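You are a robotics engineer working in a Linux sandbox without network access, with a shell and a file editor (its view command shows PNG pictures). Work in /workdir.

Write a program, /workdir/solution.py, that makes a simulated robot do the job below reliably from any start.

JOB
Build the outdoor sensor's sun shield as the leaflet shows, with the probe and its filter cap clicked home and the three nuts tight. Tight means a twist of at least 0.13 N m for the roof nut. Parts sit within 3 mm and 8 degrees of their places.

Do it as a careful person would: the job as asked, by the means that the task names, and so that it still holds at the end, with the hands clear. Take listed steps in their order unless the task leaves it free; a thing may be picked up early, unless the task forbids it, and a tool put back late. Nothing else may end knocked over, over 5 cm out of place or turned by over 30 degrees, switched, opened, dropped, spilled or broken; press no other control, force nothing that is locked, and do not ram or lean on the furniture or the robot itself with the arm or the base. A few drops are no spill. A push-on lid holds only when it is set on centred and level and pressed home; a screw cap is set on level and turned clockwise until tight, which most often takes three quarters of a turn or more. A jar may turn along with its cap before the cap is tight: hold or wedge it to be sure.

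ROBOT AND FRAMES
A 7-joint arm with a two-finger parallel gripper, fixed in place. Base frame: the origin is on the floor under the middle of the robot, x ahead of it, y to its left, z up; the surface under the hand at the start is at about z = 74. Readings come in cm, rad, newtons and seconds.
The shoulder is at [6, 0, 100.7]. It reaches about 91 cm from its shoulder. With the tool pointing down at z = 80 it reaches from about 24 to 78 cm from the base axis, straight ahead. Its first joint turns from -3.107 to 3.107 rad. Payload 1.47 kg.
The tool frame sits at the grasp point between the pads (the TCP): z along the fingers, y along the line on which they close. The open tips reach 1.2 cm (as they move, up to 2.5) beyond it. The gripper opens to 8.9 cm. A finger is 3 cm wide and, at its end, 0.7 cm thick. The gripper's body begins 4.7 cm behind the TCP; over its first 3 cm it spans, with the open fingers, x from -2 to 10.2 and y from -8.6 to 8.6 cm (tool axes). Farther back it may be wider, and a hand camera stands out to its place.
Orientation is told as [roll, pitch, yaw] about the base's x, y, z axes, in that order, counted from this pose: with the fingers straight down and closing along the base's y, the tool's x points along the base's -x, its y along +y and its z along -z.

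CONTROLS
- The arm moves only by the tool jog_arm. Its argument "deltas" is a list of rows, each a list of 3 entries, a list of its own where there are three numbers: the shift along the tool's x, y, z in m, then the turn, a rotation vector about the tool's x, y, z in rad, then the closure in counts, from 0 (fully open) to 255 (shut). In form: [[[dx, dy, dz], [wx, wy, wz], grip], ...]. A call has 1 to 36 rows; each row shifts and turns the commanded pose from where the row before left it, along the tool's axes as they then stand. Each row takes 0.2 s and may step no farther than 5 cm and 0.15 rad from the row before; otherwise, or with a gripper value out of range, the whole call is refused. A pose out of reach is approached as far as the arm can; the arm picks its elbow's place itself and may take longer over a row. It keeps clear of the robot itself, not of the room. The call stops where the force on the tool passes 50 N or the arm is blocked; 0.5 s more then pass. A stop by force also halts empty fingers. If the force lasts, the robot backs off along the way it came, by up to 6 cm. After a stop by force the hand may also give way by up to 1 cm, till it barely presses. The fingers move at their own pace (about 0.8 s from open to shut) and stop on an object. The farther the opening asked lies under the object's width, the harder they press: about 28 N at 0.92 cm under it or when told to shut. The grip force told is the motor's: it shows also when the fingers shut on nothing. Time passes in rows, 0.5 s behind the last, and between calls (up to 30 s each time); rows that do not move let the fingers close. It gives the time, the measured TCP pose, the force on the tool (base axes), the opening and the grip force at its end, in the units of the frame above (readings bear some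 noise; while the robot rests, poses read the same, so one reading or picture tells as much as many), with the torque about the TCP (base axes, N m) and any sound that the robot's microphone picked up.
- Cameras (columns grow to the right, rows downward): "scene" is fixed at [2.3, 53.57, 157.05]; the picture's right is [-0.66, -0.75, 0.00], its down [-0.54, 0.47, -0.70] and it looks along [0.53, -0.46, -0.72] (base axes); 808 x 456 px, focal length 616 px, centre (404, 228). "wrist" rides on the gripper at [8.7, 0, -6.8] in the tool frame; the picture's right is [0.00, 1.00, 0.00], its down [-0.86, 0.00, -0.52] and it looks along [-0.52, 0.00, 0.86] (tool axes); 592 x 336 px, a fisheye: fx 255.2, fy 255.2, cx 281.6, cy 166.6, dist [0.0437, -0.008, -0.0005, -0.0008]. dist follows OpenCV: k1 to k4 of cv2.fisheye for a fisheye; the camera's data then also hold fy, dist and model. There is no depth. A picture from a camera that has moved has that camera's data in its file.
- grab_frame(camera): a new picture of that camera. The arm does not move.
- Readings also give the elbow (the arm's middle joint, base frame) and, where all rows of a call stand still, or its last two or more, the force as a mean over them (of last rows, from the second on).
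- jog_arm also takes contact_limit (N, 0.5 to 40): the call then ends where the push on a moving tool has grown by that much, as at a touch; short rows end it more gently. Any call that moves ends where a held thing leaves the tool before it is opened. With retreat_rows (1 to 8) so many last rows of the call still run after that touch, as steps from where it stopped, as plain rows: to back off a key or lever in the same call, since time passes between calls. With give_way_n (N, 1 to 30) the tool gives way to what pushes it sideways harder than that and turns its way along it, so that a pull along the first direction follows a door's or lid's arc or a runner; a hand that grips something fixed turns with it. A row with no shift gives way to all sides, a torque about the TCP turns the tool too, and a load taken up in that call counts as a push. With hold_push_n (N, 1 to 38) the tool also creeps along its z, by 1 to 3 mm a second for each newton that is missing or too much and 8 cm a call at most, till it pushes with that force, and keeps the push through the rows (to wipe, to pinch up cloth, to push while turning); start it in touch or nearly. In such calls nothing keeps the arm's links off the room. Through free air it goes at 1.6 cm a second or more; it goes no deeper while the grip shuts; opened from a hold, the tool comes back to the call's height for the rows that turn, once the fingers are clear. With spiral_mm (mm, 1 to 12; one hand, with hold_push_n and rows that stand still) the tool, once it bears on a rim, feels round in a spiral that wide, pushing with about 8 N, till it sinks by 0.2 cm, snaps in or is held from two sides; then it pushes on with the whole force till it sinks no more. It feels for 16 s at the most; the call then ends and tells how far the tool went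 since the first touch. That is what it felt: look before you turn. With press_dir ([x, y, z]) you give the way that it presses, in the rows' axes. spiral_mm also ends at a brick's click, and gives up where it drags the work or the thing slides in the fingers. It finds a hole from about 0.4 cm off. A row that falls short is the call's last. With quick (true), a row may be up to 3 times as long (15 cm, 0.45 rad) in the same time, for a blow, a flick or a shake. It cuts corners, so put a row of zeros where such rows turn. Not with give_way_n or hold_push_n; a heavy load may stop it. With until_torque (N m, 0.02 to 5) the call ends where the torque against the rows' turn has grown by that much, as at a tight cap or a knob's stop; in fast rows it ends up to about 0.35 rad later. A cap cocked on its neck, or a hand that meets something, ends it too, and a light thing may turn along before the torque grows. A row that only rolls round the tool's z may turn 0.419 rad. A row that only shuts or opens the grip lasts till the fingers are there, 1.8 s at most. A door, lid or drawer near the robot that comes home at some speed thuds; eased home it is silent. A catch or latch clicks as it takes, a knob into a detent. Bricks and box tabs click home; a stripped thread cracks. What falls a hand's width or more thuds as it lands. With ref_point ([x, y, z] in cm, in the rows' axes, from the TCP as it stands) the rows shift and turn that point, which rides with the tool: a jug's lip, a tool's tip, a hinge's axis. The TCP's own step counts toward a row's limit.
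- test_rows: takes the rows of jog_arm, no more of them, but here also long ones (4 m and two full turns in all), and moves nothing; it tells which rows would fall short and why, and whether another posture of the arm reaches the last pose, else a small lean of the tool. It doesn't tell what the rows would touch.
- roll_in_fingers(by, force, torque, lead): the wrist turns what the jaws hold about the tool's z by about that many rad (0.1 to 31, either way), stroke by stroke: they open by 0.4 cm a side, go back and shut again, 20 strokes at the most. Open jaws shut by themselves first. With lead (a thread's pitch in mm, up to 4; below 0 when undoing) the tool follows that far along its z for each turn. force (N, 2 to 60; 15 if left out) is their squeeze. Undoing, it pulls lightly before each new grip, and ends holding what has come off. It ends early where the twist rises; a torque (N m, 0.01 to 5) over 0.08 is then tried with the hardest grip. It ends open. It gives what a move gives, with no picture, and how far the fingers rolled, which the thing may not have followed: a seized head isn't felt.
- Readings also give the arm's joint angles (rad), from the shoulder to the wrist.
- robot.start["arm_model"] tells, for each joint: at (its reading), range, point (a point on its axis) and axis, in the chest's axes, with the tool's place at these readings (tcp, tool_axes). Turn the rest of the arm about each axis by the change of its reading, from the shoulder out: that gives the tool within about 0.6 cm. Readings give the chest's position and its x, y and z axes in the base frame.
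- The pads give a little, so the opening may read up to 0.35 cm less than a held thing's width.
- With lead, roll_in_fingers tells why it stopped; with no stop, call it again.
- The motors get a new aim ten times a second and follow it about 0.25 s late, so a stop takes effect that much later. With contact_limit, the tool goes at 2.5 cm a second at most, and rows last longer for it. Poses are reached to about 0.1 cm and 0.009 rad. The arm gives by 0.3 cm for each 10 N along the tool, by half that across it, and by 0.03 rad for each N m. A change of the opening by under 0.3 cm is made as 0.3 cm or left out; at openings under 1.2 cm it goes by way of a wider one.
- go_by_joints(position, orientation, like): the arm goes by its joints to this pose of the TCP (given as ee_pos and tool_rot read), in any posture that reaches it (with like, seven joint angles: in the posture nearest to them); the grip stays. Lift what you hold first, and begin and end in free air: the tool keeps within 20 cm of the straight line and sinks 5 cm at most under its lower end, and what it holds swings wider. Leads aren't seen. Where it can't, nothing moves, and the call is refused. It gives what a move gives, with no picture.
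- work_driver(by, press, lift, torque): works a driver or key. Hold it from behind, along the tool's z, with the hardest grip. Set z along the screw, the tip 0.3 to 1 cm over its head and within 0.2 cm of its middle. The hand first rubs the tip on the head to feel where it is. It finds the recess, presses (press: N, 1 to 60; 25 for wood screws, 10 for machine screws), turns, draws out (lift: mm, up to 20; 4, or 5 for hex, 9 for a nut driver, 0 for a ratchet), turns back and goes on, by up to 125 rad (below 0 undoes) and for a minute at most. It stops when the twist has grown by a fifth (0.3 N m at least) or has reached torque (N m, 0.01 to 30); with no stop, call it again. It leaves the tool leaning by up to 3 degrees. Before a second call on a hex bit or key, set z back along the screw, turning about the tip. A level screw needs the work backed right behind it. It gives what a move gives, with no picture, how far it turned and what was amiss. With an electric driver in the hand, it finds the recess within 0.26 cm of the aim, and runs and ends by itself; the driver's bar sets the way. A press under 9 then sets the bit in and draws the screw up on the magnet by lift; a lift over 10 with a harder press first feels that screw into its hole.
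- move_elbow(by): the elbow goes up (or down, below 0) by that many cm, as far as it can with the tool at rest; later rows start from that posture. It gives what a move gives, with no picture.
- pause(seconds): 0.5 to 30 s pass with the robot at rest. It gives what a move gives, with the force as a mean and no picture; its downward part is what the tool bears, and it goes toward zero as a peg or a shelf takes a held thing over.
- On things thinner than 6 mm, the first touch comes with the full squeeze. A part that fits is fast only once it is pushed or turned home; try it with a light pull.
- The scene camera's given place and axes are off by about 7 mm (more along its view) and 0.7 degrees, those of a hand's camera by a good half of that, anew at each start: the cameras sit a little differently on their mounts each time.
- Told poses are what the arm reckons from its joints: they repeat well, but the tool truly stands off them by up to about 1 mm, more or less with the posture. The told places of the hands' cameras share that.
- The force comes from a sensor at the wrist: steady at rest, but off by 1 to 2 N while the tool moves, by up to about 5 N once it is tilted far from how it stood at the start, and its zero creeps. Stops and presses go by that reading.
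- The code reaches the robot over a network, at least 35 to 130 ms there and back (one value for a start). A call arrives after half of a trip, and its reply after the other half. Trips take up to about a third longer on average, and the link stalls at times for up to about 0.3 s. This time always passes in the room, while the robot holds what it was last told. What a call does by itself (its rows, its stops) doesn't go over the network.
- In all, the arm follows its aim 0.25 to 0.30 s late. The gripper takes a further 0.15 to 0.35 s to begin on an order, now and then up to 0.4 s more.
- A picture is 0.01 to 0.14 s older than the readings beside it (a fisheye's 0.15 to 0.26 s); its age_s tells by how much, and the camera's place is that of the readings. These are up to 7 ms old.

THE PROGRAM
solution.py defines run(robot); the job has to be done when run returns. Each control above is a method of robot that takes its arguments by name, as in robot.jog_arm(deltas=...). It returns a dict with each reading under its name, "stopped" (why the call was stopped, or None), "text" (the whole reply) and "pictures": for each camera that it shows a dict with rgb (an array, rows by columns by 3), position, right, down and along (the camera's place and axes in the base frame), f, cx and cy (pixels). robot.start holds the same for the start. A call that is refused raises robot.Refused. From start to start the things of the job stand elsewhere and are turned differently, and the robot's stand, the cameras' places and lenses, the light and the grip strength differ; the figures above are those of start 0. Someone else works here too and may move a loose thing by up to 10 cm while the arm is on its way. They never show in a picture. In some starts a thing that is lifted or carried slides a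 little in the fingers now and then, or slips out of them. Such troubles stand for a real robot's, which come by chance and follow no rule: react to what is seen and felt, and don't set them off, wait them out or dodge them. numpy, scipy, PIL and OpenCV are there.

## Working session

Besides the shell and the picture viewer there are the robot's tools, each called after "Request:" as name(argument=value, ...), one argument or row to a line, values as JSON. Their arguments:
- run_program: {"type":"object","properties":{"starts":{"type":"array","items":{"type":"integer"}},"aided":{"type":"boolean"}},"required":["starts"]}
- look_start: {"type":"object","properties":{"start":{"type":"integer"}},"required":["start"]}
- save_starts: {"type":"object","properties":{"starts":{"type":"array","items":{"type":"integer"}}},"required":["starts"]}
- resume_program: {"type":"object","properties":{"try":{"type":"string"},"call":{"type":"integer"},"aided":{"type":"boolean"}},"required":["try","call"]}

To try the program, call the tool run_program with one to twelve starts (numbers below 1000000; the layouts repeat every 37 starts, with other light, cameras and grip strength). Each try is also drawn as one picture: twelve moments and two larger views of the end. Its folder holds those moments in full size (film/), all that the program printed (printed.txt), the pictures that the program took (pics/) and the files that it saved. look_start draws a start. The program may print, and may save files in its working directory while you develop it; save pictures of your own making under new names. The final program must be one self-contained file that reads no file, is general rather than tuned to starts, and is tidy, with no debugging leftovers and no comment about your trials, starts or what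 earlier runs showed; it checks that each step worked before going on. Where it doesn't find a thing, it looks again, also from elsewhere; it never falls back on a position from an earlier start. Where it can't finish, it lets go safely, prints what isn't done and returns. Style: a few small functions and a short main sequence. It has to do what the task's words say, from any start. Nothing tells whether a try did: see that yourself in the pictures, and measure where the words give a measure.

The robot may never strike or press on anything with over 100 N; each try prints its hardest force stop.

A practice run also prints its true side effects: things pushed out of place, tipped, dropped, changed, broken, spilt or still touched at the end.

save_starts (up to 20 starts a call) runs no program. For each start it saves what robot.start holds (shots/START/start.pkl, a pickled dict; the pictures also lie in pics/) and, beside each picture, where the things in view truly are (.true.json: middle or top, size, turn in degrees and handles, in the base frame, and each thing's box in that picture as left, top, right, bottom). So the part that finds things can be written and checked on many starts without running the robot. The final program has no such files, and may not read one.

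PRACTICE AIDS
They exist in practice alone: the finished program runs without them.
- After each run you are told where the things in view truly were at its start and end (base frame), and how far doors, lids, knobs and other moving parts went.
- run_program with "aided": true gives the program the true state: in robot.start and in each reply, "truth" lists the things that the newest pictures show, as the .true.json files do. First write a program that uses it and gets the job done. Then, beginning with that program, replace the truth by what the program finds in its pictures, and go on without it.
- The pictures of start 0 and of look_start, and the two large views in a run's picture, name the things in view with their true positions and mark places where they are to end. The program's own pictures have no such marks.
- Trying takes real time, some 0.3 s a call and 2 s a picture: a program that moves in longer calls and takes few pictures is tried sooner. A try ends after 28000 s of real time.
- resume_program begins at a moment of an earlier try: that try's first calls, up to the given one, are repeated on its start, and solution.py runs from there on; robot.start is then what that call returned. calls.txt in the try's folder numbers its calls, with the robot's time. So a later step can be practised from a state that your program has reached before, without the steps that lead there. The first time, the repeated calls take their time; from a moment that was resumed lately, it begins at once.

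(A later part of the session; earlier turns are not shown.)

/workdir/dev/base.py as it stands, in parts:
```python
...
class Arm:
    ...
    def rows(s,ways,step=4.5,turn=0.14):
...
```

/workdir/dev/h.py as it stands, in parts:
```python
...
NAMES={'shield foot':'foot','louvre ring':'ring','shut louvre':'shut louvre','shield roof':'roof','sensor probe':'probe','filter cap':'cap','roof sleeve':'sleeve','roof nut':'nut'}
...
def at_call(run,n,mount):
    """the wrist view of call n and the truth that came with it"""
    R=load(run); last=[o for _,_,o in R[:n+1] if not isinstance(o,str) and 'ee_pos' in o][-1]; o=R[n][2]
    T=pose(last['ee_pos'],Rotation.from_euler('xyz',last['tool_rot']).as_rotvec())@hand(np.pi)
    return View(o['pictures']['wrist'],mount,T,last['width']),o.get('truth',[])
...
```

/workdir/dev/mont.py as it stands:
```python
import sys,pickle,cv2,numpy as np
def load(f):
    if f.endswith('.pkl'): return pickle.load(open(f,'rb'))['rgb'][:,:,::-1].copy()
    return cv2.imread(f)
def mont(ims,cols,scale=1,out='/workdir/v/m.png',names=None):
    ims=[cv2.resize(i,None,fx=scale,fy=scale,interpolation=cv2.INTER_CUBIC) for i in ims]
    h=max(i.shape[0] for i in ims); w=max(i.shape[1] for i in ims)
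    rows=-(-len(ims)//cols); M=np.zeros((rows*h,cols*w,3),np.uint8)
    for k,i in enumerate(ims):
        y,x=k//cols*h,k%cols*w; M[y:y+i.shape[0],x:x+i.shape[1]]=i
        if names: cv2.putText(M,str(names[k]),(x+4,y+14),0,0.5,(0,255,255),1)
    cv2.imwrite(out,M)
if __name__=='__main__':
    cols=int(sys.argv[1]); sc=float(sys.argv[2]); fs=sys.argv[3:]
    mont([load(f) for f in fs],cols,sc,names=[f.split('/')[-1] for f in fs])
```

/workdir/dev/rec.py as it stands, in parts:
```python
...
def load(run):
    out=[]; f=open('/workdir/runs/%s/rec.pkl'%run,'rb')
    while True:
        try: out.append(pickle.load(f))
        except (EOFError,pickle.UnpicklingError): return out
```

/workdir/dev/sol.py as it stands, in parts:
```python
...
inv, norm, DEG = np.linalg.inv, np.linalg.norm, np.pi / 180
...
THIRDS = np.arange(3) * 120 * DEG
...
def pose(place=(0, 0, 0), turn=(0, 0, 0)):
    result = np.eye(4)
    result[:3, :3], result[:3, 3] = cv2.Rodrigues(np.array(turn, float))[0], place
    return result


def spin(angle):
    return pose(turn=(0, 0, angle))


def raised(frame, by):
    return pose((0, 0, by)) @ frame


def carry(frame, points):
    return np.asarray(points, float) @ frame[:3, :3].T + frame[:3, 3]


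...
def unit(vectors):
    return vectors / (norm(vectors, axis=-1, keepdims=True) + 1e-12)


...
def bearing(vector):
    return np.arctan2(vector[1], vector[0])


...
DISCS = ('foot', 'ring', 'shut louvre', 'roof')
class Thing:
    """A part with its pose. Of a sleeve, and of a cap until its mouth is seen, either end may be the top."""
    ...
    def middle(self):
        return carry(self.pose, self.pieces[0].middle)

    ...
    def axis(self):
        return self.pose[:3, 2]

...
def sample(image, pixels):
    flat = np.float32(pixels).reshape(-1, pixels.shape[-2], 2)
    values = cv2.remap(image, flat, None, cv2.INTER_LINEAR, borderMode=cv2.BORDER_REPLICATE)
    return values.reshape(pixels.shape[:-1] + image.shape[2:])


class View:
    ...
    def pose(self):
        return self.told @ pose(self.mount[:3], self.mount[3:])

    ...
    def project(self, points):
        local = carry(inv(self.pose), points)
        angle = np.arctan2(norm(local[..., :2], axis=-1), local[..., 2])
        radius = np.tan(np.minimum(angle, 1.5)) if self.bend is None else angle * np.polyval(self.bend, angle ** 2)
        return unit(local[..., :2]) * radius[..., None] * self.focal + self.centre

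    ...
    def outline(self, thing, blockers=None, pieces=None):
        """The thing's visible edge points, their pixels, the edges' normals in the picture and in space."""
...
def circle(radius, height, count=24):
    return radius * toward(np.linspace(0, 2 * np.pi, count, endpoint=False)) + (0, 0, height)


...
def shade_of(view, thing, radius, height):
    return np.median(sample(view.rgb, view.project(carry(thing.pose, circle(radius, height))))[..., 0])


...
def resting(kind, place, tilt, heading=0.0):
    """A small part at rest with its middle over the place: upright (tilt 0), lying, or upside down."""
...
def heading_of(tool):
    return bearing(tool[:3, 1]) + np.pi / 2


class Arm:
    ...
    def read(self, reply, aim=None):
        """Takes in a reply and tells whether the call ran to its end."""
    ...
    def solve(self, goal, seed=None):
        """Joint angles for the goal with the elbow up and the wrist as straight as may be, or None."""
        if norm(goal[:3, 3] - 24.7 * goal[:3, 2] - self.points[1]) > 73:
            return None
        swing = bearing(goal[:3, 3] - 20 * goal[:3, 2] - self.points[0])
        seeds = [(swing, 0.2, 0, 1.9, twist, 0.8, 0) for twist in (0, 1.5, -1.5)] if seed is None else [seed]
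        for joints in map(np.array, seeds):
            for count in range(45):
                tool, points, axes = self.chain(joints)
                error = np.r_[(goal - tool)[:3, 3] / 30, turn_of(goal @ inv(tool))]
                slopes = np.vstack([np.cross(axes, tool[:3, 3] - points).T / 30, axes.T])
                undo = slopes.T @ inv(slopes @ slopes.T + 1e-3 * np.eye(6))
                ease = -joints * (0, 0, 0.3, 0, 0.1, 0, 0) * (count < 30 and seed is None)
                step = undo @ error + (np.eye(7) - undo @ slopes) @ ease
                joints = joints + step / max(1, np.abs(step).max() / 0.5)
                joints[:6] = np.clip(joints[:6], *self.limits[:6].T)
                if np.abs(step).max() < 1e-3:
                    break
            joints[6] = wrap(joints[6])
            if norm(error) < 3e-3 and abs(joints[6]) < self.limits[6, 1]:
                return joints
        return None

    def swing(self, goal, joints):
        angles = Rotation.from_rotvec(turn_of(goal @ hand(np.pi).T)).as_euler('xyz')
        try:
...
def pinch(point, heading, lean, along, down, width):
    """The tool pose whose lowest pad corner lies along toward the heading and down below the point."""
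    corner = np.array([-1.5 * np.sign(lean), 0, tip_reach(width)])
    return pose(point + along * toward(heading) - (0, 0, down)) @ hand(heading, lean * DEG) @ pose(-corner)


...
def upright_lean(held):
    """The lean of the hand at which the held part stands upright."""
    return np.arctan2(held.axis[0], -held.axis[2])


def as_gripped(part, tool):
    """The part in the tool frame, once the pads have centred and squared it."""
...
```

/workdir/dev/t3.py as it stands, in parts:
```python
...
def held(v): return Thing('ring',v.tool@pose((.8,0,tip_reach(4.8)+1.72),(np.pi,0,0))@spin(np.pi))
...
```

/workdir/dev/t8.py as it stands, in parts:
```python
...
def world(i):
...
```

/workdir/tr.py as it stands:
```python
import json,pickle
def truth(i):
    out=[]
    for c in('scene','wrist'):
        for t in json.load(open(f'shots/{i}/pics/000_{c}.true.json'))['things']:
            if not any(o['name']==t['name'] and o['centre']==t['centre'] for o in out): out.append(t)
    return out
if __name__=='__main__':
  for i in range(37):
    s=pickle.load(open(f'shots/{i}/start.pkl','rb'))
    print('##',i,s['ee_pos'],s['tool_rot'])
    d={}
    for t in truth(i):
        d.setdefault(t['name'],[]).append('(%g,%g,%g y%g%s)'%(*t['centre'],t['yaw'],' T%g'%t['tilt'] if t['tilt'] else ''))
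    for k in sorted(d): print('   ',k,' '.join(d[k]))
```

View /workdir/v/m.png

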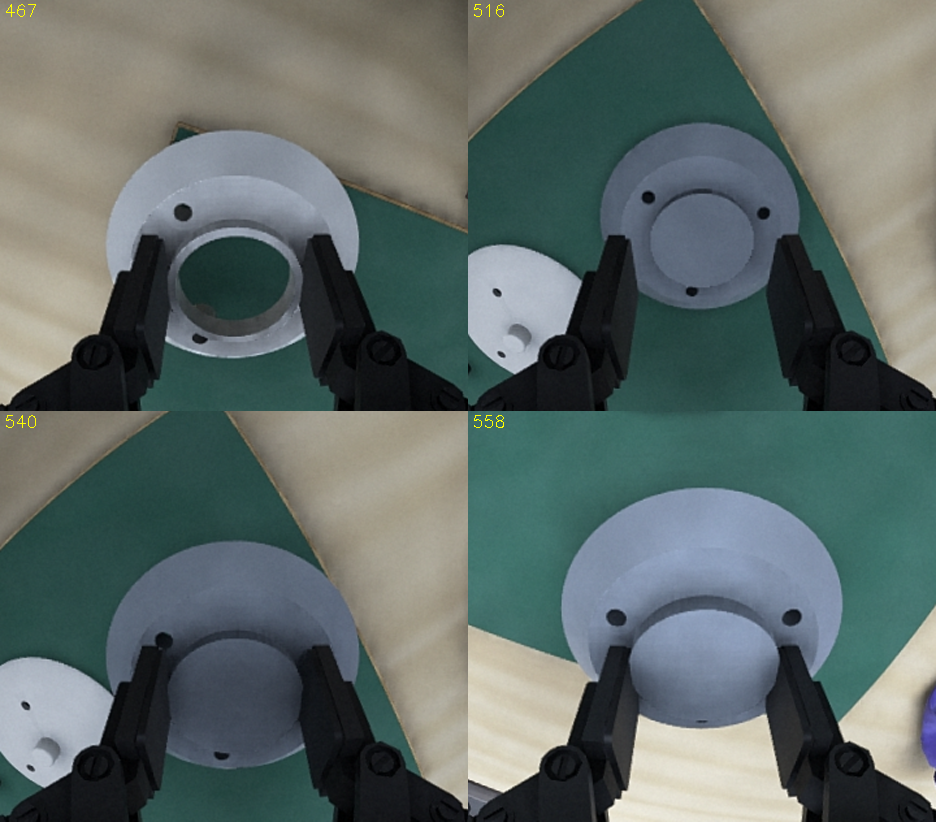

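```bash
cd /workdir; cat > dev/t22.py <<'EOF'
from h import *
D=pickle.load(open('data/017_start1.pkl','rb'))
for d in D:
    if d['what']=='see_foot' and d['by']=='sight' and d['step'] in (3,8,12):
        v,_=at_call(d['run'],d['n'],d['mount']); built=d['after']['bench'].built; held=d['after']['held']; told=v.told.copy(); tool=v.tool.copy()
        for off in [(0,0,0),(-5,0,0),(-6,0,-3),(-7,0,-5),(0,8,0),(0,11,0),(-3,9,0),(-4,9,-2)]:
            M=tool@pose(off)@inv(tool); v.told=M@told; v.tool=M@tool; H=Thing(held.kind,v.tool@held.pose)
            top=[t for t in built if t.kind in DISCS][-1]; rows=[]; cnt=[]
            for t,pcs in [(built[0],[p]) for p in built[0].pieces]+[(top,None)]:
                P,uv,n,pull=v.outline(t,[*built,H],pcs); cnt.append(len(P)); rows.append(np.hstack([pull,np.cross(P-built[0].middle,pull)[:,2:]]))
            A=np.vstack(rows); s=np.sqrt(np.diag(inv(A.T@A+np.diag([1,1,1/.06**2,1]))))
            print(d['step'],off,cnt,(s*[10,10,10,57]).round(2))
EOF
python3 dev/t22.py
```

```text
3 (0, 0, 0) [74, 0, 72, 0, 54] [0.14 0.12 0.25 0.3 ]
3 (-5, 0, 0) [63, 199, 0, 199, 180] [0.05 0.04 0.23 0.08]
3 (-6, 0, -3) [56, 199, 57, 199, 189] [0.05 0.04 0.3  0.07]
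3 (-7, 0, -5) [36, 199, 145, 199, 179] [0.05 0.04 0.33 0.07]
3 (0, 8, 0) [77, 199, 70, 5, 122] [0.1  0.12 0.19 0.21]
3 (0, 11, 0) [90, 198, 182, 199, 147] [0.07 0.12 0.17 0.08]
3 (-3, 9, 0) [101, 199, 199, 199, 182] [0.06 0.08 0.16 0.07]
3 (-4, 9, -2) [91, 199, 199, 199, 205] [0.07 0.08 0.19 0.07]
8 (0, 0, 0) [62, 0, 0, 0, 25] [ 0.17  0.13  0.58 56.29]
8 (-5, 0, 0) [39, 93, 0, 93, 136] [0.05 0.04 0.2  0.09]
8 (-6, 0, -3) [29, 93, 0, 93, 146] [0.06 0.05 0.25 0.1 ]
8 (-7, 0, -5) [0, 93, 39, 93, 156] [0.05 0.05 0.28 0.09]
8 (0, 8, 0) [50, 93, 71, 0, 147] [0.12 0.13 0.19 0.23]
8 (0, 11, 0) [52, 90, 89, 93, 199] [0.08 0.12 0.16 0.1 ]
8 (-3, 9, 0) [56, 93, 93, 93, 204] [0.07 0.08 0.15 0.09]
8 (-4, 9, -2) [61, 93, 93, 93, 214] [0.08 0.08 0.17 0.09]
12 (0, 0, 0) [67, 0, 0, 0, 17] [ 0.18  0.14  0.56 56.38]
12 (-5, 0, 0) [0, 45, 0, 45, 109] [0.05 0.05 0.19 0.13]
12 (-6, 0, -3) [0, 45, 0, 45, 114] [0.06 0.06 0.24 0.15]
12 (-7, 0, -5) [0, 45, 0, 45, 113] [0.07 0.07 0.27 0.16]
12 (0, 8, 0) [52, 45, 45, 0, 98] [0.13 0.15 0.2  0.26]
12 (0, 11, 0) [52, 42, 42, 45, 138] [0.1  0.15 0.17 0.16]
12 (-3, 9, 0) [57, 45, 45, 45, 138] [0.08 0.1  0.15 0.13]
12 (-4, 9, -2) [62, 45, 45, 45, 154] [0.09 0.09 0.18 0.14]
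```

```bash
cd /workdir; python3 - <<'EOF'
import re
p='src/d_arm.py'; s=open(p).read()
s=s.replace("""        swing = bearing(goal[:3, 3] - 20 * goal[:3, 2] - self.points[0])
        seeds = [(swing, 0.2, 0, 1.9, twist, 0.8, 0) for twist in (0, 1.5, -1.5)] if seed is None else [seed]
        for joints in map(np.array, seeds):
""","""        swing, found = bearing(goal[:3, 3] - 20 * goal[:3, 2] - self.points[0]), []
        wrists = ((0, 0.8), (0, -0.6), (1.5, 0.8), (-1.5, 0.8))
        for joints in map(np.array, [(swing, 0.2, 0, 1.9, *wrist, 0) for wrist in wrists] if seed is None else [seed]):
""")
s=s.replace("""            if norm(error) < 3e-3 and abs(joints[6]) < self.limits[6, 1]:
                return joints
        return None
""","""            if norm(error) < 3e-3 and abs(joints[6]) < self.limits[6, 1]:
                found.append(joints)
                if abs(joints[2]) < 0.4:
                    break
        return min(found, key=lambda joints: abs(joints[2]), default=None)
""")
open(p,'w').write(s)
EOF
cat > dev/t23.py <<'EOF'
from h import *
from t8 import world
np.set_printoptions(precision=1)
seen=set()
for i in range(37):
    arm,b=world(i); F=b.built[0]; key=tuple(F.middle[:2].round(0))
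    if key in seen: continue
    seen.add(key); print(i,key)
    held=as_gripped(resting('probe',(50,0,75),0),pinch(np.array((50,0,81.4)),0,60,-.55,4.1,1.38))
    for turn in THIRDS:
        tool=raised(F.pose@pose((0,0,2))@spin(turn),0)@inv(held.pose); j=arm.solve(tool)
        print('    h%.0f'%(heading_of(tool)/DEG),j,[None if (k:=arm.solve(raised(tool,z))) is None else k for z in (15,)],''.join('-' if j is None or arm.solve(raised(tool,z),j) is None else '+' for z in (5,10,15,20,25,30)))
EOF
python3 dev/t23.py
```

```text
0 (np.float64(57.0), np.float64(0.0))
    h0 [-0.   0.6  0.   2.7 -0.  -1.2 -0. ] [array([ 0. , -0.1, -0. ,  2.8, -0. , -0.6, -0. ])] ++++++
    h120 [-0.4  1.   0.1  1.1  0.6  1.8 -2.5] [array([-0.4,  0.8,  0.1,  1. ,  0.6,  2. , -2.3])] +++++-
    h240 [ 0.4  1.  -0.1  1.1 -0.6  1.8  2.5] [array([ 0.4,  0.8, -0.1,  1. , -0.6,  2. ,  2.3])] +++++-
1 (np.float64(56.0), np.float64(-4.0))
    h0 [-0.2  0.6  0.   2.7 -0.2 -1.2 -0. ] [array([-0.2, -0.1, -0. ,  2.8, -0.3, -0.6,  0.2])] ++++++
    h120 [-0.5  1.   0.1  1.1  0.5  1.9 -2.5] [array([-0.5,  0.9,  0.1,  1. ,  0.6,  2.1, -2.4])] +++++-
    h240 [ 0.4  0.9 -0.1  1.3 -0.6  1.7  2.5] [array([ 0.4,  0.7, -0.1,  1.2, -0.7,  1.9,  2.3])] ++++++
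2 (np.float64(57.0), np.float64(-10.0))
    h0 [-0.4  0.6  0.   2.6 -0.4 -1.1 -0. ] [array([-0.5, -0. , -0. ,  2.7, -0.7, -0.7,  0.3])] ++++++
    h120 [-0.5  1.3  0.1  0.6  0.5  2.1 -2.5] [None] ++----
    h240 [ 0.3  0.9 -0.1  1.3 -0.6  1.6  2.4] [array([ 0.3,  0.7, -0.1,  1.3, -0.7,  1.9,  2.3])] ++++++
3 (np.float64(57.0), np.float64(-5.0))
    h0 [-0.2  0.6  0.   2.7 -0.2 -1.2 -0. ] [array([-0.2, -0.1, -0. ,  2.8, -0.4, -0.6,  0.2])] ++++++
    h120 [-0.5  1.1  0.1  1.   0.5  1.9 -2.5] [array([-0.5,  1. ,  0.1,  0.8,  0.6,  2.2, -2.3])] ++++--
    h240 [ 0.3  1.  -0.1  1.3 -0.6  1.7  2.5] [array([ 0.3,  0.8, -0.1,  1.2, -0.7,  2. ,  2.3])] ++++++
5 (np.float64(61.0), np.float64(-3.0))
    h1 [-0.1  0.6  0.   2.6 -0.1 -1.1 -0. ] [array([-0.2,  0. , -0. ,  2.7, -0.3, -0.6,  0.1])] ++++++
    h121 None [None] ------
    h241 [ 0.4  1.1 -0.2  0.9 -0.6  1.8  2.4] [array([ 0.4,  1. , -0.2,  0.8, -0.7,  2.1,  2.2])] ++++--
6 (np.float64(62.0), np.float64(-5.0))
    h0 [-0.2  0.6  0.   2.5 -0.2 -1.  -0. ] [array([-0.2,  0.1,  0. ,  2.6, -0.3, -0.6,  0.2])] ++++++
    h120 None [None] ------
    h240 [ 0.3  1.2 -0.2  0.8 -0.6  1.9  2.3] [array([ 0.3,  1.1, -0.2,  0.6, -0.7,  2.1,  2.1])] +++---
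7 (np.float64(61.0), np.float64(-20.0))
    h0 [-0.7  0.7  0.1  2.4 -0.7 -0.9  0. ] [array([-0.4,  0. , -0. ,  2.3,  2. ,  0.4, -2.2])] ++++++
    h120 None [None] ------
    h240 [ 0.1  1.  -0.2  1.1 -0.7  1.6  2.3] [array([ 0.1,  0.8, -0.2,  1.1, -0.8,  1.8,  2.1])] ++++++
8 (np.float64(57.0), np.float64(-11.0))
    h0 [-0.5  0.6  0.   2.6 -0.4 -1.1 -0.1] [array([-0.5,  0. , -0. ,  2.7, -0.8, -0.7,  0.4])] ++++++
    h120 [-0.5  1.4  0.2  0.4  0.5  2.2 -2.4] [None] +-----
    h240 [ 0.2  0.9 -0.1  1.4 -0.7  1.6  2.4] [array([ 0.2,  0.7, -0.1,  1.3, -0.7,  1.8,  2.3])] ++++++
11 (np.float64(61.0), np.float64(-10.0))
    h-1 [-0.4  0.6  0.   2.5 -0.3 -1.  -0. ] [array([-0.4,  0.1,  0. ,  2.6, -0.6, -0.6,  0.3])] ++++++
    h119 None [None] ------
    h239 [ 0.3  1.1 -0.2  1.  -0.6  1.8  2.4] [array([ 0.3,  0.9, -0.2,  0.9, -0.7,  2. ,  2.2])] +++++-
14 (np.float64(57.0), np.float64(10.0))
    h0 [ 0.4  0.6 -0.   2.6  0.4 -1.1  0. ] [array([ 0.5, -0. ,  0. ,  2.7,  0.7, -0.7, -0.3])] ++++++
    h120 [-0.3  0.9  0.1  1.3  0.6  1.6 -2.4] [array([-0.3,  0.7,  0.1,  1.3,  0.7,  1.9, -2.3])] ++++++
    h240 [ 0.5  1.3 -0.1  0.6 -0.5  2.1  2.5] [None] ++----
16 (np.float64(40.0), np.float64(-48.0))
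    h-45 [-1.1  0.6  0.   2.4 -0.3 -1.  -0. ] [array([-1.2,  0.1,  0. ,  2.5, -0.6, -0.6,  0.3])] ++++++
    h75 None [None] ------
    h195 [-0.5  1.2 -0.2  0.8 -0.6  1.8  2.3] [array([-0.5,  1.1, -0.2,  0.6, -0.7,  2. ,  2.1])] +++---
17 (np.float64(57.0), np.float64(-15.0))
    h0 [-0.6  0.6  0.   2.6 -0.5 -1.1 -0. ] [array([-0.7,  0.1,  0. ,  2.6, -1. , -0.7,  0.5])] ++++++
    h120 None [None] ------
    h240 [ 0.2  0.9 -0.2  1.4 -0.7  1.6  2.4] [array([ 0.2,  0.7, -0.1,  1.3, -0.8,  1.8,  2.2])] ++++++
19 (np.float64(62.0), np.float64(-15.0))
    h0 [-0.5  0.7  0.1  2.4 -0.5 -1.   0. ] [array([-0.3,  0. , -0. ,  2.3,  2.2,  0.3, -2.3])] ++++++
    h120 None [None] ------
    h240 [ 0.2  1.1 -0.2  1.  -0.7  1.7  2.3] [array([ 0.2,  0.9, -0.2,  0.9, -0.7,  1.9,  2.1])] +++++-
25 (np.float64(57.0), np.float64(-20.0))
    h0 [-1.   0.6  0.3  2.5 -0.7 -0.9 -0.1] [array([-0.4, -0.1, -0. ,  2.4,  2. ,  0.4, -2.2])] ++++++
    h120 None [None] ------
    h240 [ 0.1  0.9 -0.2  1.4 -0.7  1.5  2.4] [array([ 0.1,  0.7, -0.1,  1.4, -0.8,  1.7,  2.2])] ++++++
28 (np.float64(61.0), np.float64(-6.0))
    h-1 [-0.2  0.6  0.   2.5 -0.2 -1.  -0. ] [array([-0.2,  0.1,  0. ,  2.6, -0.4, -0.6,  0.2])] ++++++
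    h119 None [None] ------
    h239 [ 0.3  1.2 -0.2  0.9 -0.6  1.8  2.4] [array([ 0.3,  1. , -0.2,  0.7, -0.7,  2.1,  2.2])] ++++--
```

```bash
cd /workdir; cat > dev/t24.py <<'EOF'
from h import *
import sol
np.set_printoptions(precision=2)
INV={v:k for k,v in NAMES.items()}
def cases(kinds):
    for f in sorted(glob.glob('data/*.pkl')):
        for d in pickle.load(open(f,'rb')):
            if d['what']=='see_held' and 'after' in d and d['before']['held'].kind in kinds: yield d
def err(d,held):
    P=Thing(held.kind,d['pose']@held.pose); c=[u for u in d['truth'] if u['name']==INV[held.kind]]
    if not c: return 'no truth'
    u=min(c,key=lambda u:norm(P.middle-u['centre']))
    return '%s t%.0f/%.0f'%((d['pose'][:3,:3].T@(P.middle-u['centre'])).round(2),np.arccos(np.clip(P.axis[2],-1,1))/DEG,u['tilt'])
if __name__=='__main__':
  for d in cases(sys.argv[1].split(',')):
    print(d['run'][9:],d['n'],d['by'],d['before']['held'].kind,'l%.0f/%.0f'%(np.arcsin(d['pose'][2,0])/DEG,upright_lean(d['before']['held'])/DEG),'before',err(d,d['before']['held']),'after',err(d,d['after']['held']))
EOF
python3 dev/t24.py sleeve,nut; python3 dev/t24.py cap | awk 'NR<=44'
```

```text
1 512 pick sleeve l-12/-12 before [-0.12 -0.02  0.09] t0/1 after [-0.19 -0.06  0.09] t0/1
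1 516 sight sleeve l-12/-12 before [-0.2  -0.07  0.05] t0/1 after [-0.27 -0.06  0.06] t0/1
1 545 pick sleeve l-12/-12 before [-0.04 -0.02 -0.01] t0/0 after [-0.1  -0.04 -0.  ] t0/0
1 549 sight sleeve l-12/-12 before [-0.22 -0.06  0.03] t0/0 after [-0.3  -0.06  0.03] t0/0
1 595 pick sleeve l0/0 before [ 0.02  0.03 -0.01] t0/0 after [-0.04  0.02 -0.02] t0/0
1 599 sight sleeve l0/-0 before [-0.12  0.01 -0.05] t0/0 after [-0.23 -0.03 -0.06] t0/0
1 668 pick nut l-12/-12 before [-0.2  -0.03  0.04] t0/0 after [-0.3   0.03  0.05] t0/0
1 672 sight nut l-12/-12 before [-0.25 -0.02  0.08] t0/0 after [-0.33 -0.12  0.09] t0/0
1 710 pick nut l-12/-12 before [ 3.74 -8.59 -4.88] t0/0 after [ 3.59 -8.58 -4.86] t0/0
1 714 sight nut l-12/-12 before [-5.25  2.81 -0.83] t0/0 after [-5.21  2.81 -0.84] t0/0
9 606 pick sleeve l-12/-12 before [ 0.06 -0.03  0.05] t0/1 after [0.01 0.06 0.06] t0/1
9 610 sight sleeve l-12/-12 before [-0.06  0.03  0.06] t0/1 after [-0.03  0.04  0.06] t0/1
9 648 pick sleeve l-12/-12 before [-0.08 -0.01 -0.02] t0/0 after [-0.31 -0.01 -0.29] t26/0
9 652 sight sleeve l-38/-38 before [-0.31 -0.09 -0.21] t0/26 after [-0.41 -0.09 -0.36] t1/26
9 671 sight sleeve l-40/-39 before [-0.34 -0.09 -0.4 ] t0/27 after [-0.32 -0.1  -0.38] t0/27
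9 700 sight sleeve l-39/-39 before [-0.19 -0.12 -0.39] t0/48 after [-0.26 -0.12 -0.48] t0/48
9 748 pick sleeve l-0/-0 before [0.03 0.03 0.01] t0/1 after [-0.03  0.09  0.01] t0/1
9 752 sight sleeve l-0/-0 before [-0.07  0.03  0.02] t0/1 after [0.03 0.06 0.02] t0/1
9 787 pick sleeve l-30/60 before [-0.06 -0.1   0.03] t90/90 after [-0.05 -0.02  0.03] t90/90
9 790 sight sleeve l60/60 before [-0.08 -0.    0.03] t0/180 after [-0.05  0.03  0.08] t0/180
9 850 pick nut l-12/-12 before [ 0.05 -0.02  0.04] t0/1 after [-0.01 -0.06  0.06] t0/1
9 854 sight nut l-12/-12 before [ 0.03 -0.1   0.04] t0/0 after [ 0.08 -0.02  0.04] t0/0
9 892 pick nut l-12/-12 before [10.78  4.79  9.13] t1/0 after [10.81  4.78  9.13] t0/0
9 896 sight nut l-12/-12 before [-5.08  2.69 -0.67] t0/0 after [-5.08  2.72 -0.66] t0/0
1 193 pick cap l-0/90 before [-0.26 -0.05 -0.02] t90/89 after [-0.26 -0.1  -0.07] t90/89
1 219 pick cap l-30/60 before [-0.11 -0.02  0.02] t90/89 after [-0.14 -0.03 -0.03] t90/89
1 224 sight cap l60/60 before [-0.08  0.08 -0.05] t0/1 after [-0.09  0.15 -0.06] t0/1
1 227 sight cap l60/60 before [-0.1   0.17 -0.05] t0/1 after [-0.11  0.19 -0.06] t0/1
15 119 pick cap l0/90 before [-0.09 -0.01 -0.02] t90/90 after [-0.1   0.09 -0.07] t90/90
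15 141 pick cap l-30/60 before [ 0.04 -0.03  0.04] t90/89 after [0.02 0.03 0.01] t90/89
15 168 pick cap l-0/-90 before [0.01 0.04 0.03] t90/89 after [ 0.01 -0.05  0.06] t90/89
15 193 pick cap l0/-90 before [0.02 0.06 0.04] t90/89 after [ 0.02 -0.06  0.06] t90/89
15 218 pick cap l0/-90 before [-0.03 -0.01 -0.04] t90/89 after [-0.03 -0.08  0.02] t90/89
15 242 pick cap l-0/-90 before [-0.  -0.  -0.1] t90/89 after [-0.   -0.09 -0.03] t90/89
15 267 pick cap l-0/-90 before [-0.13  0.02 -0.01] t90/88 after [-0.13 -0.09  0.07] t90/88
15 292 pick cap l-0/-90 before [-0.08  0.04  0.04] t90/89 after [-0.08  0.03  0.07] t90/89
15 317 pick cap l1/-89 before [0.02 0.02 0.01] t90/89 after [-0.35  0.01  0.33] t85/89
16 316 pick cap l30/46 before [-0.05  0.06  0.02] t90/90 after [-0.1   0.06  0.  ] t90/90
16 341 pick cap l0/-90 before [ 0.07 -0.02 -0.  ] t90/89 after [-0.22 -0.    0.27] t85/89
16 364 pick cap l-30/60 before [-0.06  0.05  0.01] t90/89 after [-0.07  0.02 -0.01] t90/89
16 394 pick cap l-30/60 before [-0.19 -0.05  0.07] t90/89 after [-0.2  -0.06  0.06] t90/89
16 398 sight cap l60/60 before [-0.15  0.06  0.06] t0/2 after [-0.14  0.06  0.08] t0/2
16 401 sight cap l60/60 before [-0.16  0.04  0.07] t0/2 after [-0.17  0.06  0.06] t0/2
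17 187 pick cap l-0/90 before [-0.01  0.04 -0.1 ] t90/89 after [-0.01 -0.01 -0.02] t90/89
17 208 pick cap l-30/60 before [-0.11  0.01  0.04] t90/89 after [-0.11 -0.07  0.05] t90/89
17 241 pick cap l-30/60 before [-0.16 -0.01  0.02] t90/89 after [-0.15 -0.07  0.04] t90/89
17 276 pick cap l-30/60 before [-0.09 -0.01  0.05] t90/89 after [-0.11 -0.1   0.02] t90/89
17 310 pick cap l-30/60 before [-0.13  0.    0.14] t90/89 after [-0.14 -0.09  0.14] t90/89
17 343 pick cap l-30/60 before [-0.03  0.08  0.09] t90/89 after [-0.08  0.01  0.02] t90/89
17 399 pick cap l0/-90 before [-0.03  0.05  0.13] t90/89 after [-0.03  0.12  0.1 ] t90/89
17 421 pick cap l-30/60 before [-0.15  0.1   0.06] t90/89 after [-0.13  0.02  0.09] t90/89
17 424 sight cap l60/60 before [-0.21 -0.05  0.01] t0/2 after [-0.16  0.01  0.1 ] t0/2
17 427 sight cap l60/60 before [-0.18  0.06  0.14] t0/1 after [-0.18  0.06  0.13] t0/1
18 172 pick cap l-30/60 before [-0.27 -0.07  0.1 ] t90/90 after [-0.25 -0.09  0.14] t90/90
18 175 sight cap l60/60 before [-0.33 -0.06  0.18] t0/0 after [-0.28 -0.05  0.25] t0/0
18 178 sight cap l60/60 before [-0.22 -0.02  0.26] t0/0 after [-0.22 -0.03  0.26] t0/0
8 110 pick cap l-0/90 before [-0.12  0.07  0.  ] t90/90 after [-0.13  0.13  0.  ] t90/90
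8 134 pick cap l-0/-90 before [ 0.06  0.09 -0.05] t90/90 after [ 0.06  0.16 -0.01] t90/90
8 154 pick cap l-30/60 before [-0.21  0.08  0.2 ] t90/89 after [-0.24  0.11  0.15] t90/89
8 159 sight cap l60/60 before [-0.09  0.05  0.14] t0/1 after [-0.01  0.02  0.27] t0/1
8 162 sight cap l60/60 before [-0.06 -0.02  0.32] t0/1 after [-0.07 -0.01  0.31] t0/1
9 108 pick cap l60/60 before [0.   0.01 0.03] t0/1 after [0.01 0.03 0.05] t0/1
9 146 pick cap l-30/60 before [-0.02 -0.08  0.03] t90/88 after [-0.04  0.05  0.  ] t90/88
9 149 sight cap l60/60 before [-0.2   0.04 -0.07] t0/3 after [-0.14 -0.02  0.02] t0/3
9 152 sight cap l60/60 before [-0.11  0.   -0.01] t0/3 after [-0.1   0.01 -0.01] t0/3
```

```bash
cd /workdir; for s in 15 8 16; do echo "== $s"; sed -n '/== step 1 /,/== step 2/p' runs/017_start$s/log.txt | grep 'mouth\|> grasp\|grip<put_down\|grip<pick\|!!' | cut -c1-90 | head -34 | sed -E 's/ +/ /g' | tr '\n' '|' ; echo; done; python3 - <<'EOF'
import sys; sys.path.insert(0,'dev')
from h import *
R=load('017_start15')
for n in range(95,300):
    if R[n][0]=='grab_frame':
        c=[(t['centre'],t['yaw'],t['tilt']) for t in R[n][2]['truth'] if 'cap' in t['name']]
        if c and c[0][0][2]<76.5: print(n,c,end=' ')
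EOF
```

```text
== 15
 > grasp 0.68 0 True 119.19| > mouth 0.83 6.86 17.23| > grasp 6.8 2 False -60.19| > grasp 6.79 2 False -61.24|#116 jog grip<pick t198 230444 [75.33, -13.28, 77.59] F [0.7, 0.4, 0.2] w 1.61 | > mouth 0.66 49.97 50.27|#123 jog grip<put_down t211 230545 [65.86, -0.79, 77.6] F [0.5, 0.3, 0.1] w 2.79 | > grasp 0.81 0 True -29.59| > mouth -0.83 22.04 22.08| > grasp 0.84 0 False -30.03|#138 jog grip<pick t232 230721 [64.89, -0.84, 78.05] F [0.8, 0.4, -0.2] w 1.61 | > mouth 0.94 10.79 35.79|#147 jog grip<put_down t246 230853 [62.9, 20.14, 77.91] F [0.7, 0.3, 0.0] w 2.79 | > grasp 0.71 0 True 91.13| > mouth 0.82 7.91 29.26| > grasp 6.71 2 False 90.64| > grasp 6.72 2 False 91.04|#165 jog grip<pick t268 231027 [62.84, 19.8, 77.62] F [0.6, 0.6, 0.1] w 1.56 | > mouth -0.7 13.2 30.62|#172 jog grip<put_down t277 231123 [63.09, 19.78, 77.53] F [0.7, 0.6, 0.0] w 2.75 | > grasp 0.7 0 True 89.53| > mouth 0.83 6.19 26.58| > grasp 6.67 2 False 89.28| > grasp 6.68 2 False 89.49|#190 jog grip<pick t299 231247 [63.04, 19.85, 77.65] F [0.5, 0.4, -0.2] w 1.56 | > mouth -0.7 8.81 24.31|#197 jog grip<put_down t307 231332 [63.1, 19.84, 77.53] F [0.4, 0.7, 0.0] w 2.75 | > grasp 0.7 0 True 89.44| > mouth 0.82 5.74 23.73| > grasp 6.66 2 False 89.7| > grasp 6.66 2 False 90.0|#215 jog grip<pick t333 231503 [63.05, 19.77, 77.67] F [0.8, 0.9, 0.4] w 1.56 | > mouth -0.69 11.81 26.99|#222 jog grip<put_down t342 231557 [63.09, 19.87, 77.66] F [0.9, 0.9, -0.1] w 2.75 |
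== 8
 > grasp 6.58 2 True -12.61| > grasp 6.58 2 True -11.3|#107 jog grip<pick t184 230447 [70.9, -17.68, 77.71] F [0.0, 0.2, -0.2] w 1.56 | > mouth 0.68 46.32 34.24|#114 jog grip<put_down t196 230541 [64.64, -1.28, 77.66] F [0.2, 0.2, -0.2] w 2.75 | > grasp 0.53 0 True -29.8| > mouth -0.82 18.03 38.76| > grasp 6.53 2 False -29.77| > grasp 6.52 2 False -30.19|#131 jog grip<pick t220 230732 [64.45, -1.32, 77.71] F [0.1, 0.1, -0.3] w 1.6 | > mouth -0.68 42.16 33.3|#138 jog grip<put_down t233 230845 [64.63, -1.24, 77.7] F [0.1, 0.1, 0.0] w 2.79 | > grasp 0.5 0 True -30.3| > mouth -0.82 47.02 44.45| > grasp 0.5 0 False -30.71|#151 jog grip<pick t254 231014 [64.51, -1.72, 78.08] F [0.0, -0.3, -0.7] w 1.56 | > mouth 0.94 47.6 45.63| > mouth 0.93 141.88 112.27| > mouth 0.94 132.91 113.92|
== 16
 > grasp 8.13 2 True -87.15| > grasp 8.13 2 True -87.02|#313 jog grip<pick t486 232449 [40.96, -75.02, 78.03] F [-0.2, -0.1, 0.3] w 2.2 |#320 jog grip<put_down t497 232550 [53.34, -40.65, 77.79] F [0.0, -0.3, 0.3] w 3.46 | > grasp 1.27 0 True -86.34| > mouth -0.82 18.38 49.7| > grasp 7.08 2 False -89.79| > grasp 7.1 2 False -89.65|#338 jog grip<pick t519 232702 [52.33, -39.58, 77.65] F [-0.1, 0.0, 0.1] w 1.56 |#346 jog grip<put_down t533 232806 [51.51, -41.16, 77.73] F [-0.1, -0.3, 0.4] w 2.77 | > grasp 0.98 0 True 29.94| > mouth 0.82 23.55 38.34| > grasp 0.96 0 False 30.41|#361 jog grip<pick t553 232918 [52.83, -40.33, 78.05] F [0.0, 0.0, 0.1] w 1.56 | > mouth 0.93 16.81 75.1|#368 jog grip<put_down t563 233007 [52.54, -40.39, 77.94] F [0.0, -0.4, 0.4] w 2.81 | > grasp 1.02 0 True 59.15| > mouth 0.82 18.18 42.4| > grasp 7.24 2 False 239.05| > grasp 2.5 0 False 238.83| > mouth 0.82 48.73 43.31| > grasp 2.25 0 False 239.42|#391 jog grip<pick t596 233202 [52.36, -40.84, 78.12] F [-0.3, 0.0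, 0.3] w 1.56 | > mouth 0.93 72.8 75.46| > mouth 0.93 203.08 157.38| > mouth 0.93 159.23 125.18|
97 [([76.0, -14.2, 75.8], -82.0, 90)] 102 [([76.0, -14.2, 75.8], -82.0, 90)] 104 [([76.0, -14.2, 75.8], -82.0, 90)] 108 [([76.0, -14.2, 75.8], -82.0, 90)] 111 [([76.0, -14.2, 75.8], -82.0, 90)] 126 [([64.7, -0.6, 75.8], -118.0, 89)] 128 [([64.7, -0.6, 75.8], -118.0, 89)] 131 [([64.7, -0.6, 75.8], -118.0, 89)] 150 [([62.8, 19.9, 75.8], 3.0, 89)] 152 [([62.8, 19.9, 75.8], 3.0, 89)] 155 [([62.8, 19.9, 75.8], 3.0, 89)] 158 [([62.8, 19.9, 75.8], 3.0, 89)] 175 [([63.1, 19.9, 75.8], 2.0, 89)] 177 [([63.1, 19.9, 75.8], 2.0, 89)] 180 [([63.1, 19.9, 75.8], 2.0, 89)] 183 [([63.1, 19.9, 75.8], 2.0, 89)] 200 [([63.1, 19.9, 75.8], 2.0, 89)] 202 [([63.1, 19.9, 75.8], 2.0, 89)] 205 [([63.1, 19.9, 75.8], 2.0, 89)] 208 [([63.1, 19.9, 75.8], 2.0, 89)] 225 [([63.1, 19.9, 75.8], 1.0, 89)] 227 [([63.1, 19.9, 75.8], 1.0, 89)] 230 [([63.1, 19.9, 75.8], 1.0, 89)] 233 [([63.1, 19.9, 75.8], 1.0, 89)] 249 [([63.1, 19.9, 75.8], 2.0, 89)] 251 [([63.1, 19.9, 75.8], 2.0, 89)] 254 [([63.1, 19.9, 75.8], 2.0, 89)] 257 [([63.1, 19.9, 75.8], 2.0, 89)] 274 [([63.2, 19.9, 75.8], 2.0, 89)] 276 [([63.2, 19.9, 75.8], 2.0, 89)] 279 [([63.2, 19.9, 75.8], 2.0, 89)] 282 [([63.2, 19.9, 75.8], 2.0, 89)] 299 [([63.0, 19.9, 75.8], 2.0, 89)] 
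```

```bash
cd /workdir; cat > dev/t25.py <<'EOF'
from h import *
import sol
ims=[]
for f in sorted(glob.glob('data/*.pkl')):
    for d in pickle.load(open(f,'rb')):
        if d['what']=='refit' and d['part'].kind=='cap' and 'fitted' in d:
            v,_=at_call(d['run'],d['last'],d['mount']); c=d['fitted']; facing=unit(v.eye-c.middle)@c.axis
            if abs(facing)>.5 and d['by']=='hover':
                end=c.height*(facing>0); o=np.round(v.project(c.middle)).astype(int)-24
                im=np.uint8(np.clip(v.rgb[o[1]:o[1]+48,o[0]:o[0]+48,::-1]/np.percentile(v.rgb[o[1]:o[1]+48,o[0]:o[0]+48],99),0,1)*255); im=cv2.resize(im,None,fx=3,fy=3,interpolation=cv2.INTER_CUBIC)
                for r in (.2,.67):
                    for p in (v.project(carry(c.pose,circle(r,end,8)))-o+.5)*3: cv2.circle(im,tuple(np.int32(p)),0,(0,0,255))
                cv2.putText(im,'%s/%d %.2f'%(d['run'][9:],d['last'],shade_of(v,c,.2,end)/shade_of(v,c,.67,end)),(2,12),0,.42,(0,255,255),1); ims.append(im)
ims+=[ims[0]*0]*(-len(ims)%8); cv2.imwrite('v/m.png',np.vstack([np.hstack(ims[k:k+8]) for k in range(0,len(ims),8)][:4]))
EOF
python3 dev/t25.py
```

```text
(no output)
```

View /workdir/v/m.png

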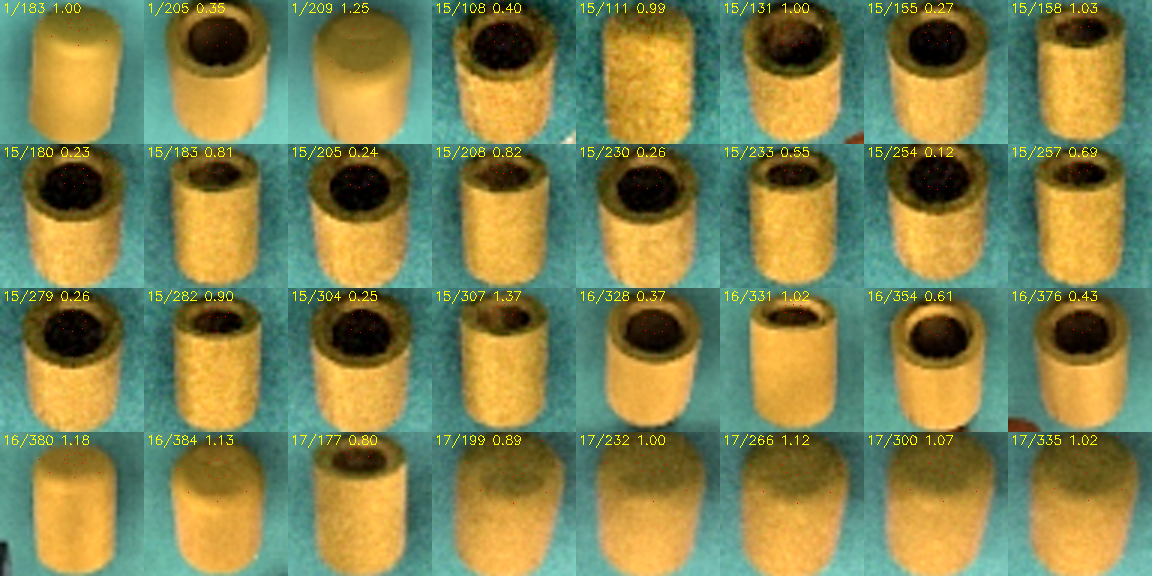

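```bash
cd /workdir; cat > dev/t25.py <<'EOF'
from h import *
import sol
ims=[]
for f in sorted(glob.glob('data/*.pkl')):
    for d in pickle.load(open(f,'rb')):
        c=None
        if d['what']=='refit' and d['part'].kind=='cap' and 'fitted' in d and d['by']=='hover': c=d['fitted']
        if d['what']=='see_held' and 'after' in d and d['after']['held'].kind=='cap': c=Thing('cap',d['pose']@d['after']['held'].pose)
        if c:
            v,_=at_call(d['run'],d['last'],d['mount']); facing=unit(v.eye-c.middle)@c.axis
            if abs(facing)>.5:
                end=c.height*(facing>0); H=24 if d['what']=='refit' else 34; o=np.round(v.project(c.middle)).astype(int)-H
                im=v.rgb[max(o[1],0):o[1]+2*H,o[0]:o[0]+2*H,::-1]; im=cv2.resize(np.uint8(np.clip(im/np.percentile(im,99),0,1)*255),(96,96),interpolation=cv2.INTER_CUBIC)
                red=cv2.GaussianBlur(v.rgb[...,0],(0,0),1)
                a=sample(red,v.project(carry(c.pose,np.vstack([circle(r,end) for r in(.15,.3,.45)])))); b=sample(red,v.project(carry(c.pose,np.vstack([circle(r,end) for r in(.6,.7)]))))
                q=np.percentile(a,15)/np.percentile(b,85)
                cv2.putText(im,'%.2f f%.1f'%(q,abs(facing)),(2,92),0,.42,(255,255,255),1); ims.append((q,im))
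ims=[i for q,i in sorted(ims,key=lambda x:x[0])]
ims+=[ims[0]*0]*(-len(ims)%13); cv2.imwrite('v/m.png',np.vstack([np.hstack(ims[k:k+13]) for k in range(0,len(ims),13)]))
EOF
python3 dev/t25.py
```

```text
(no output)
```

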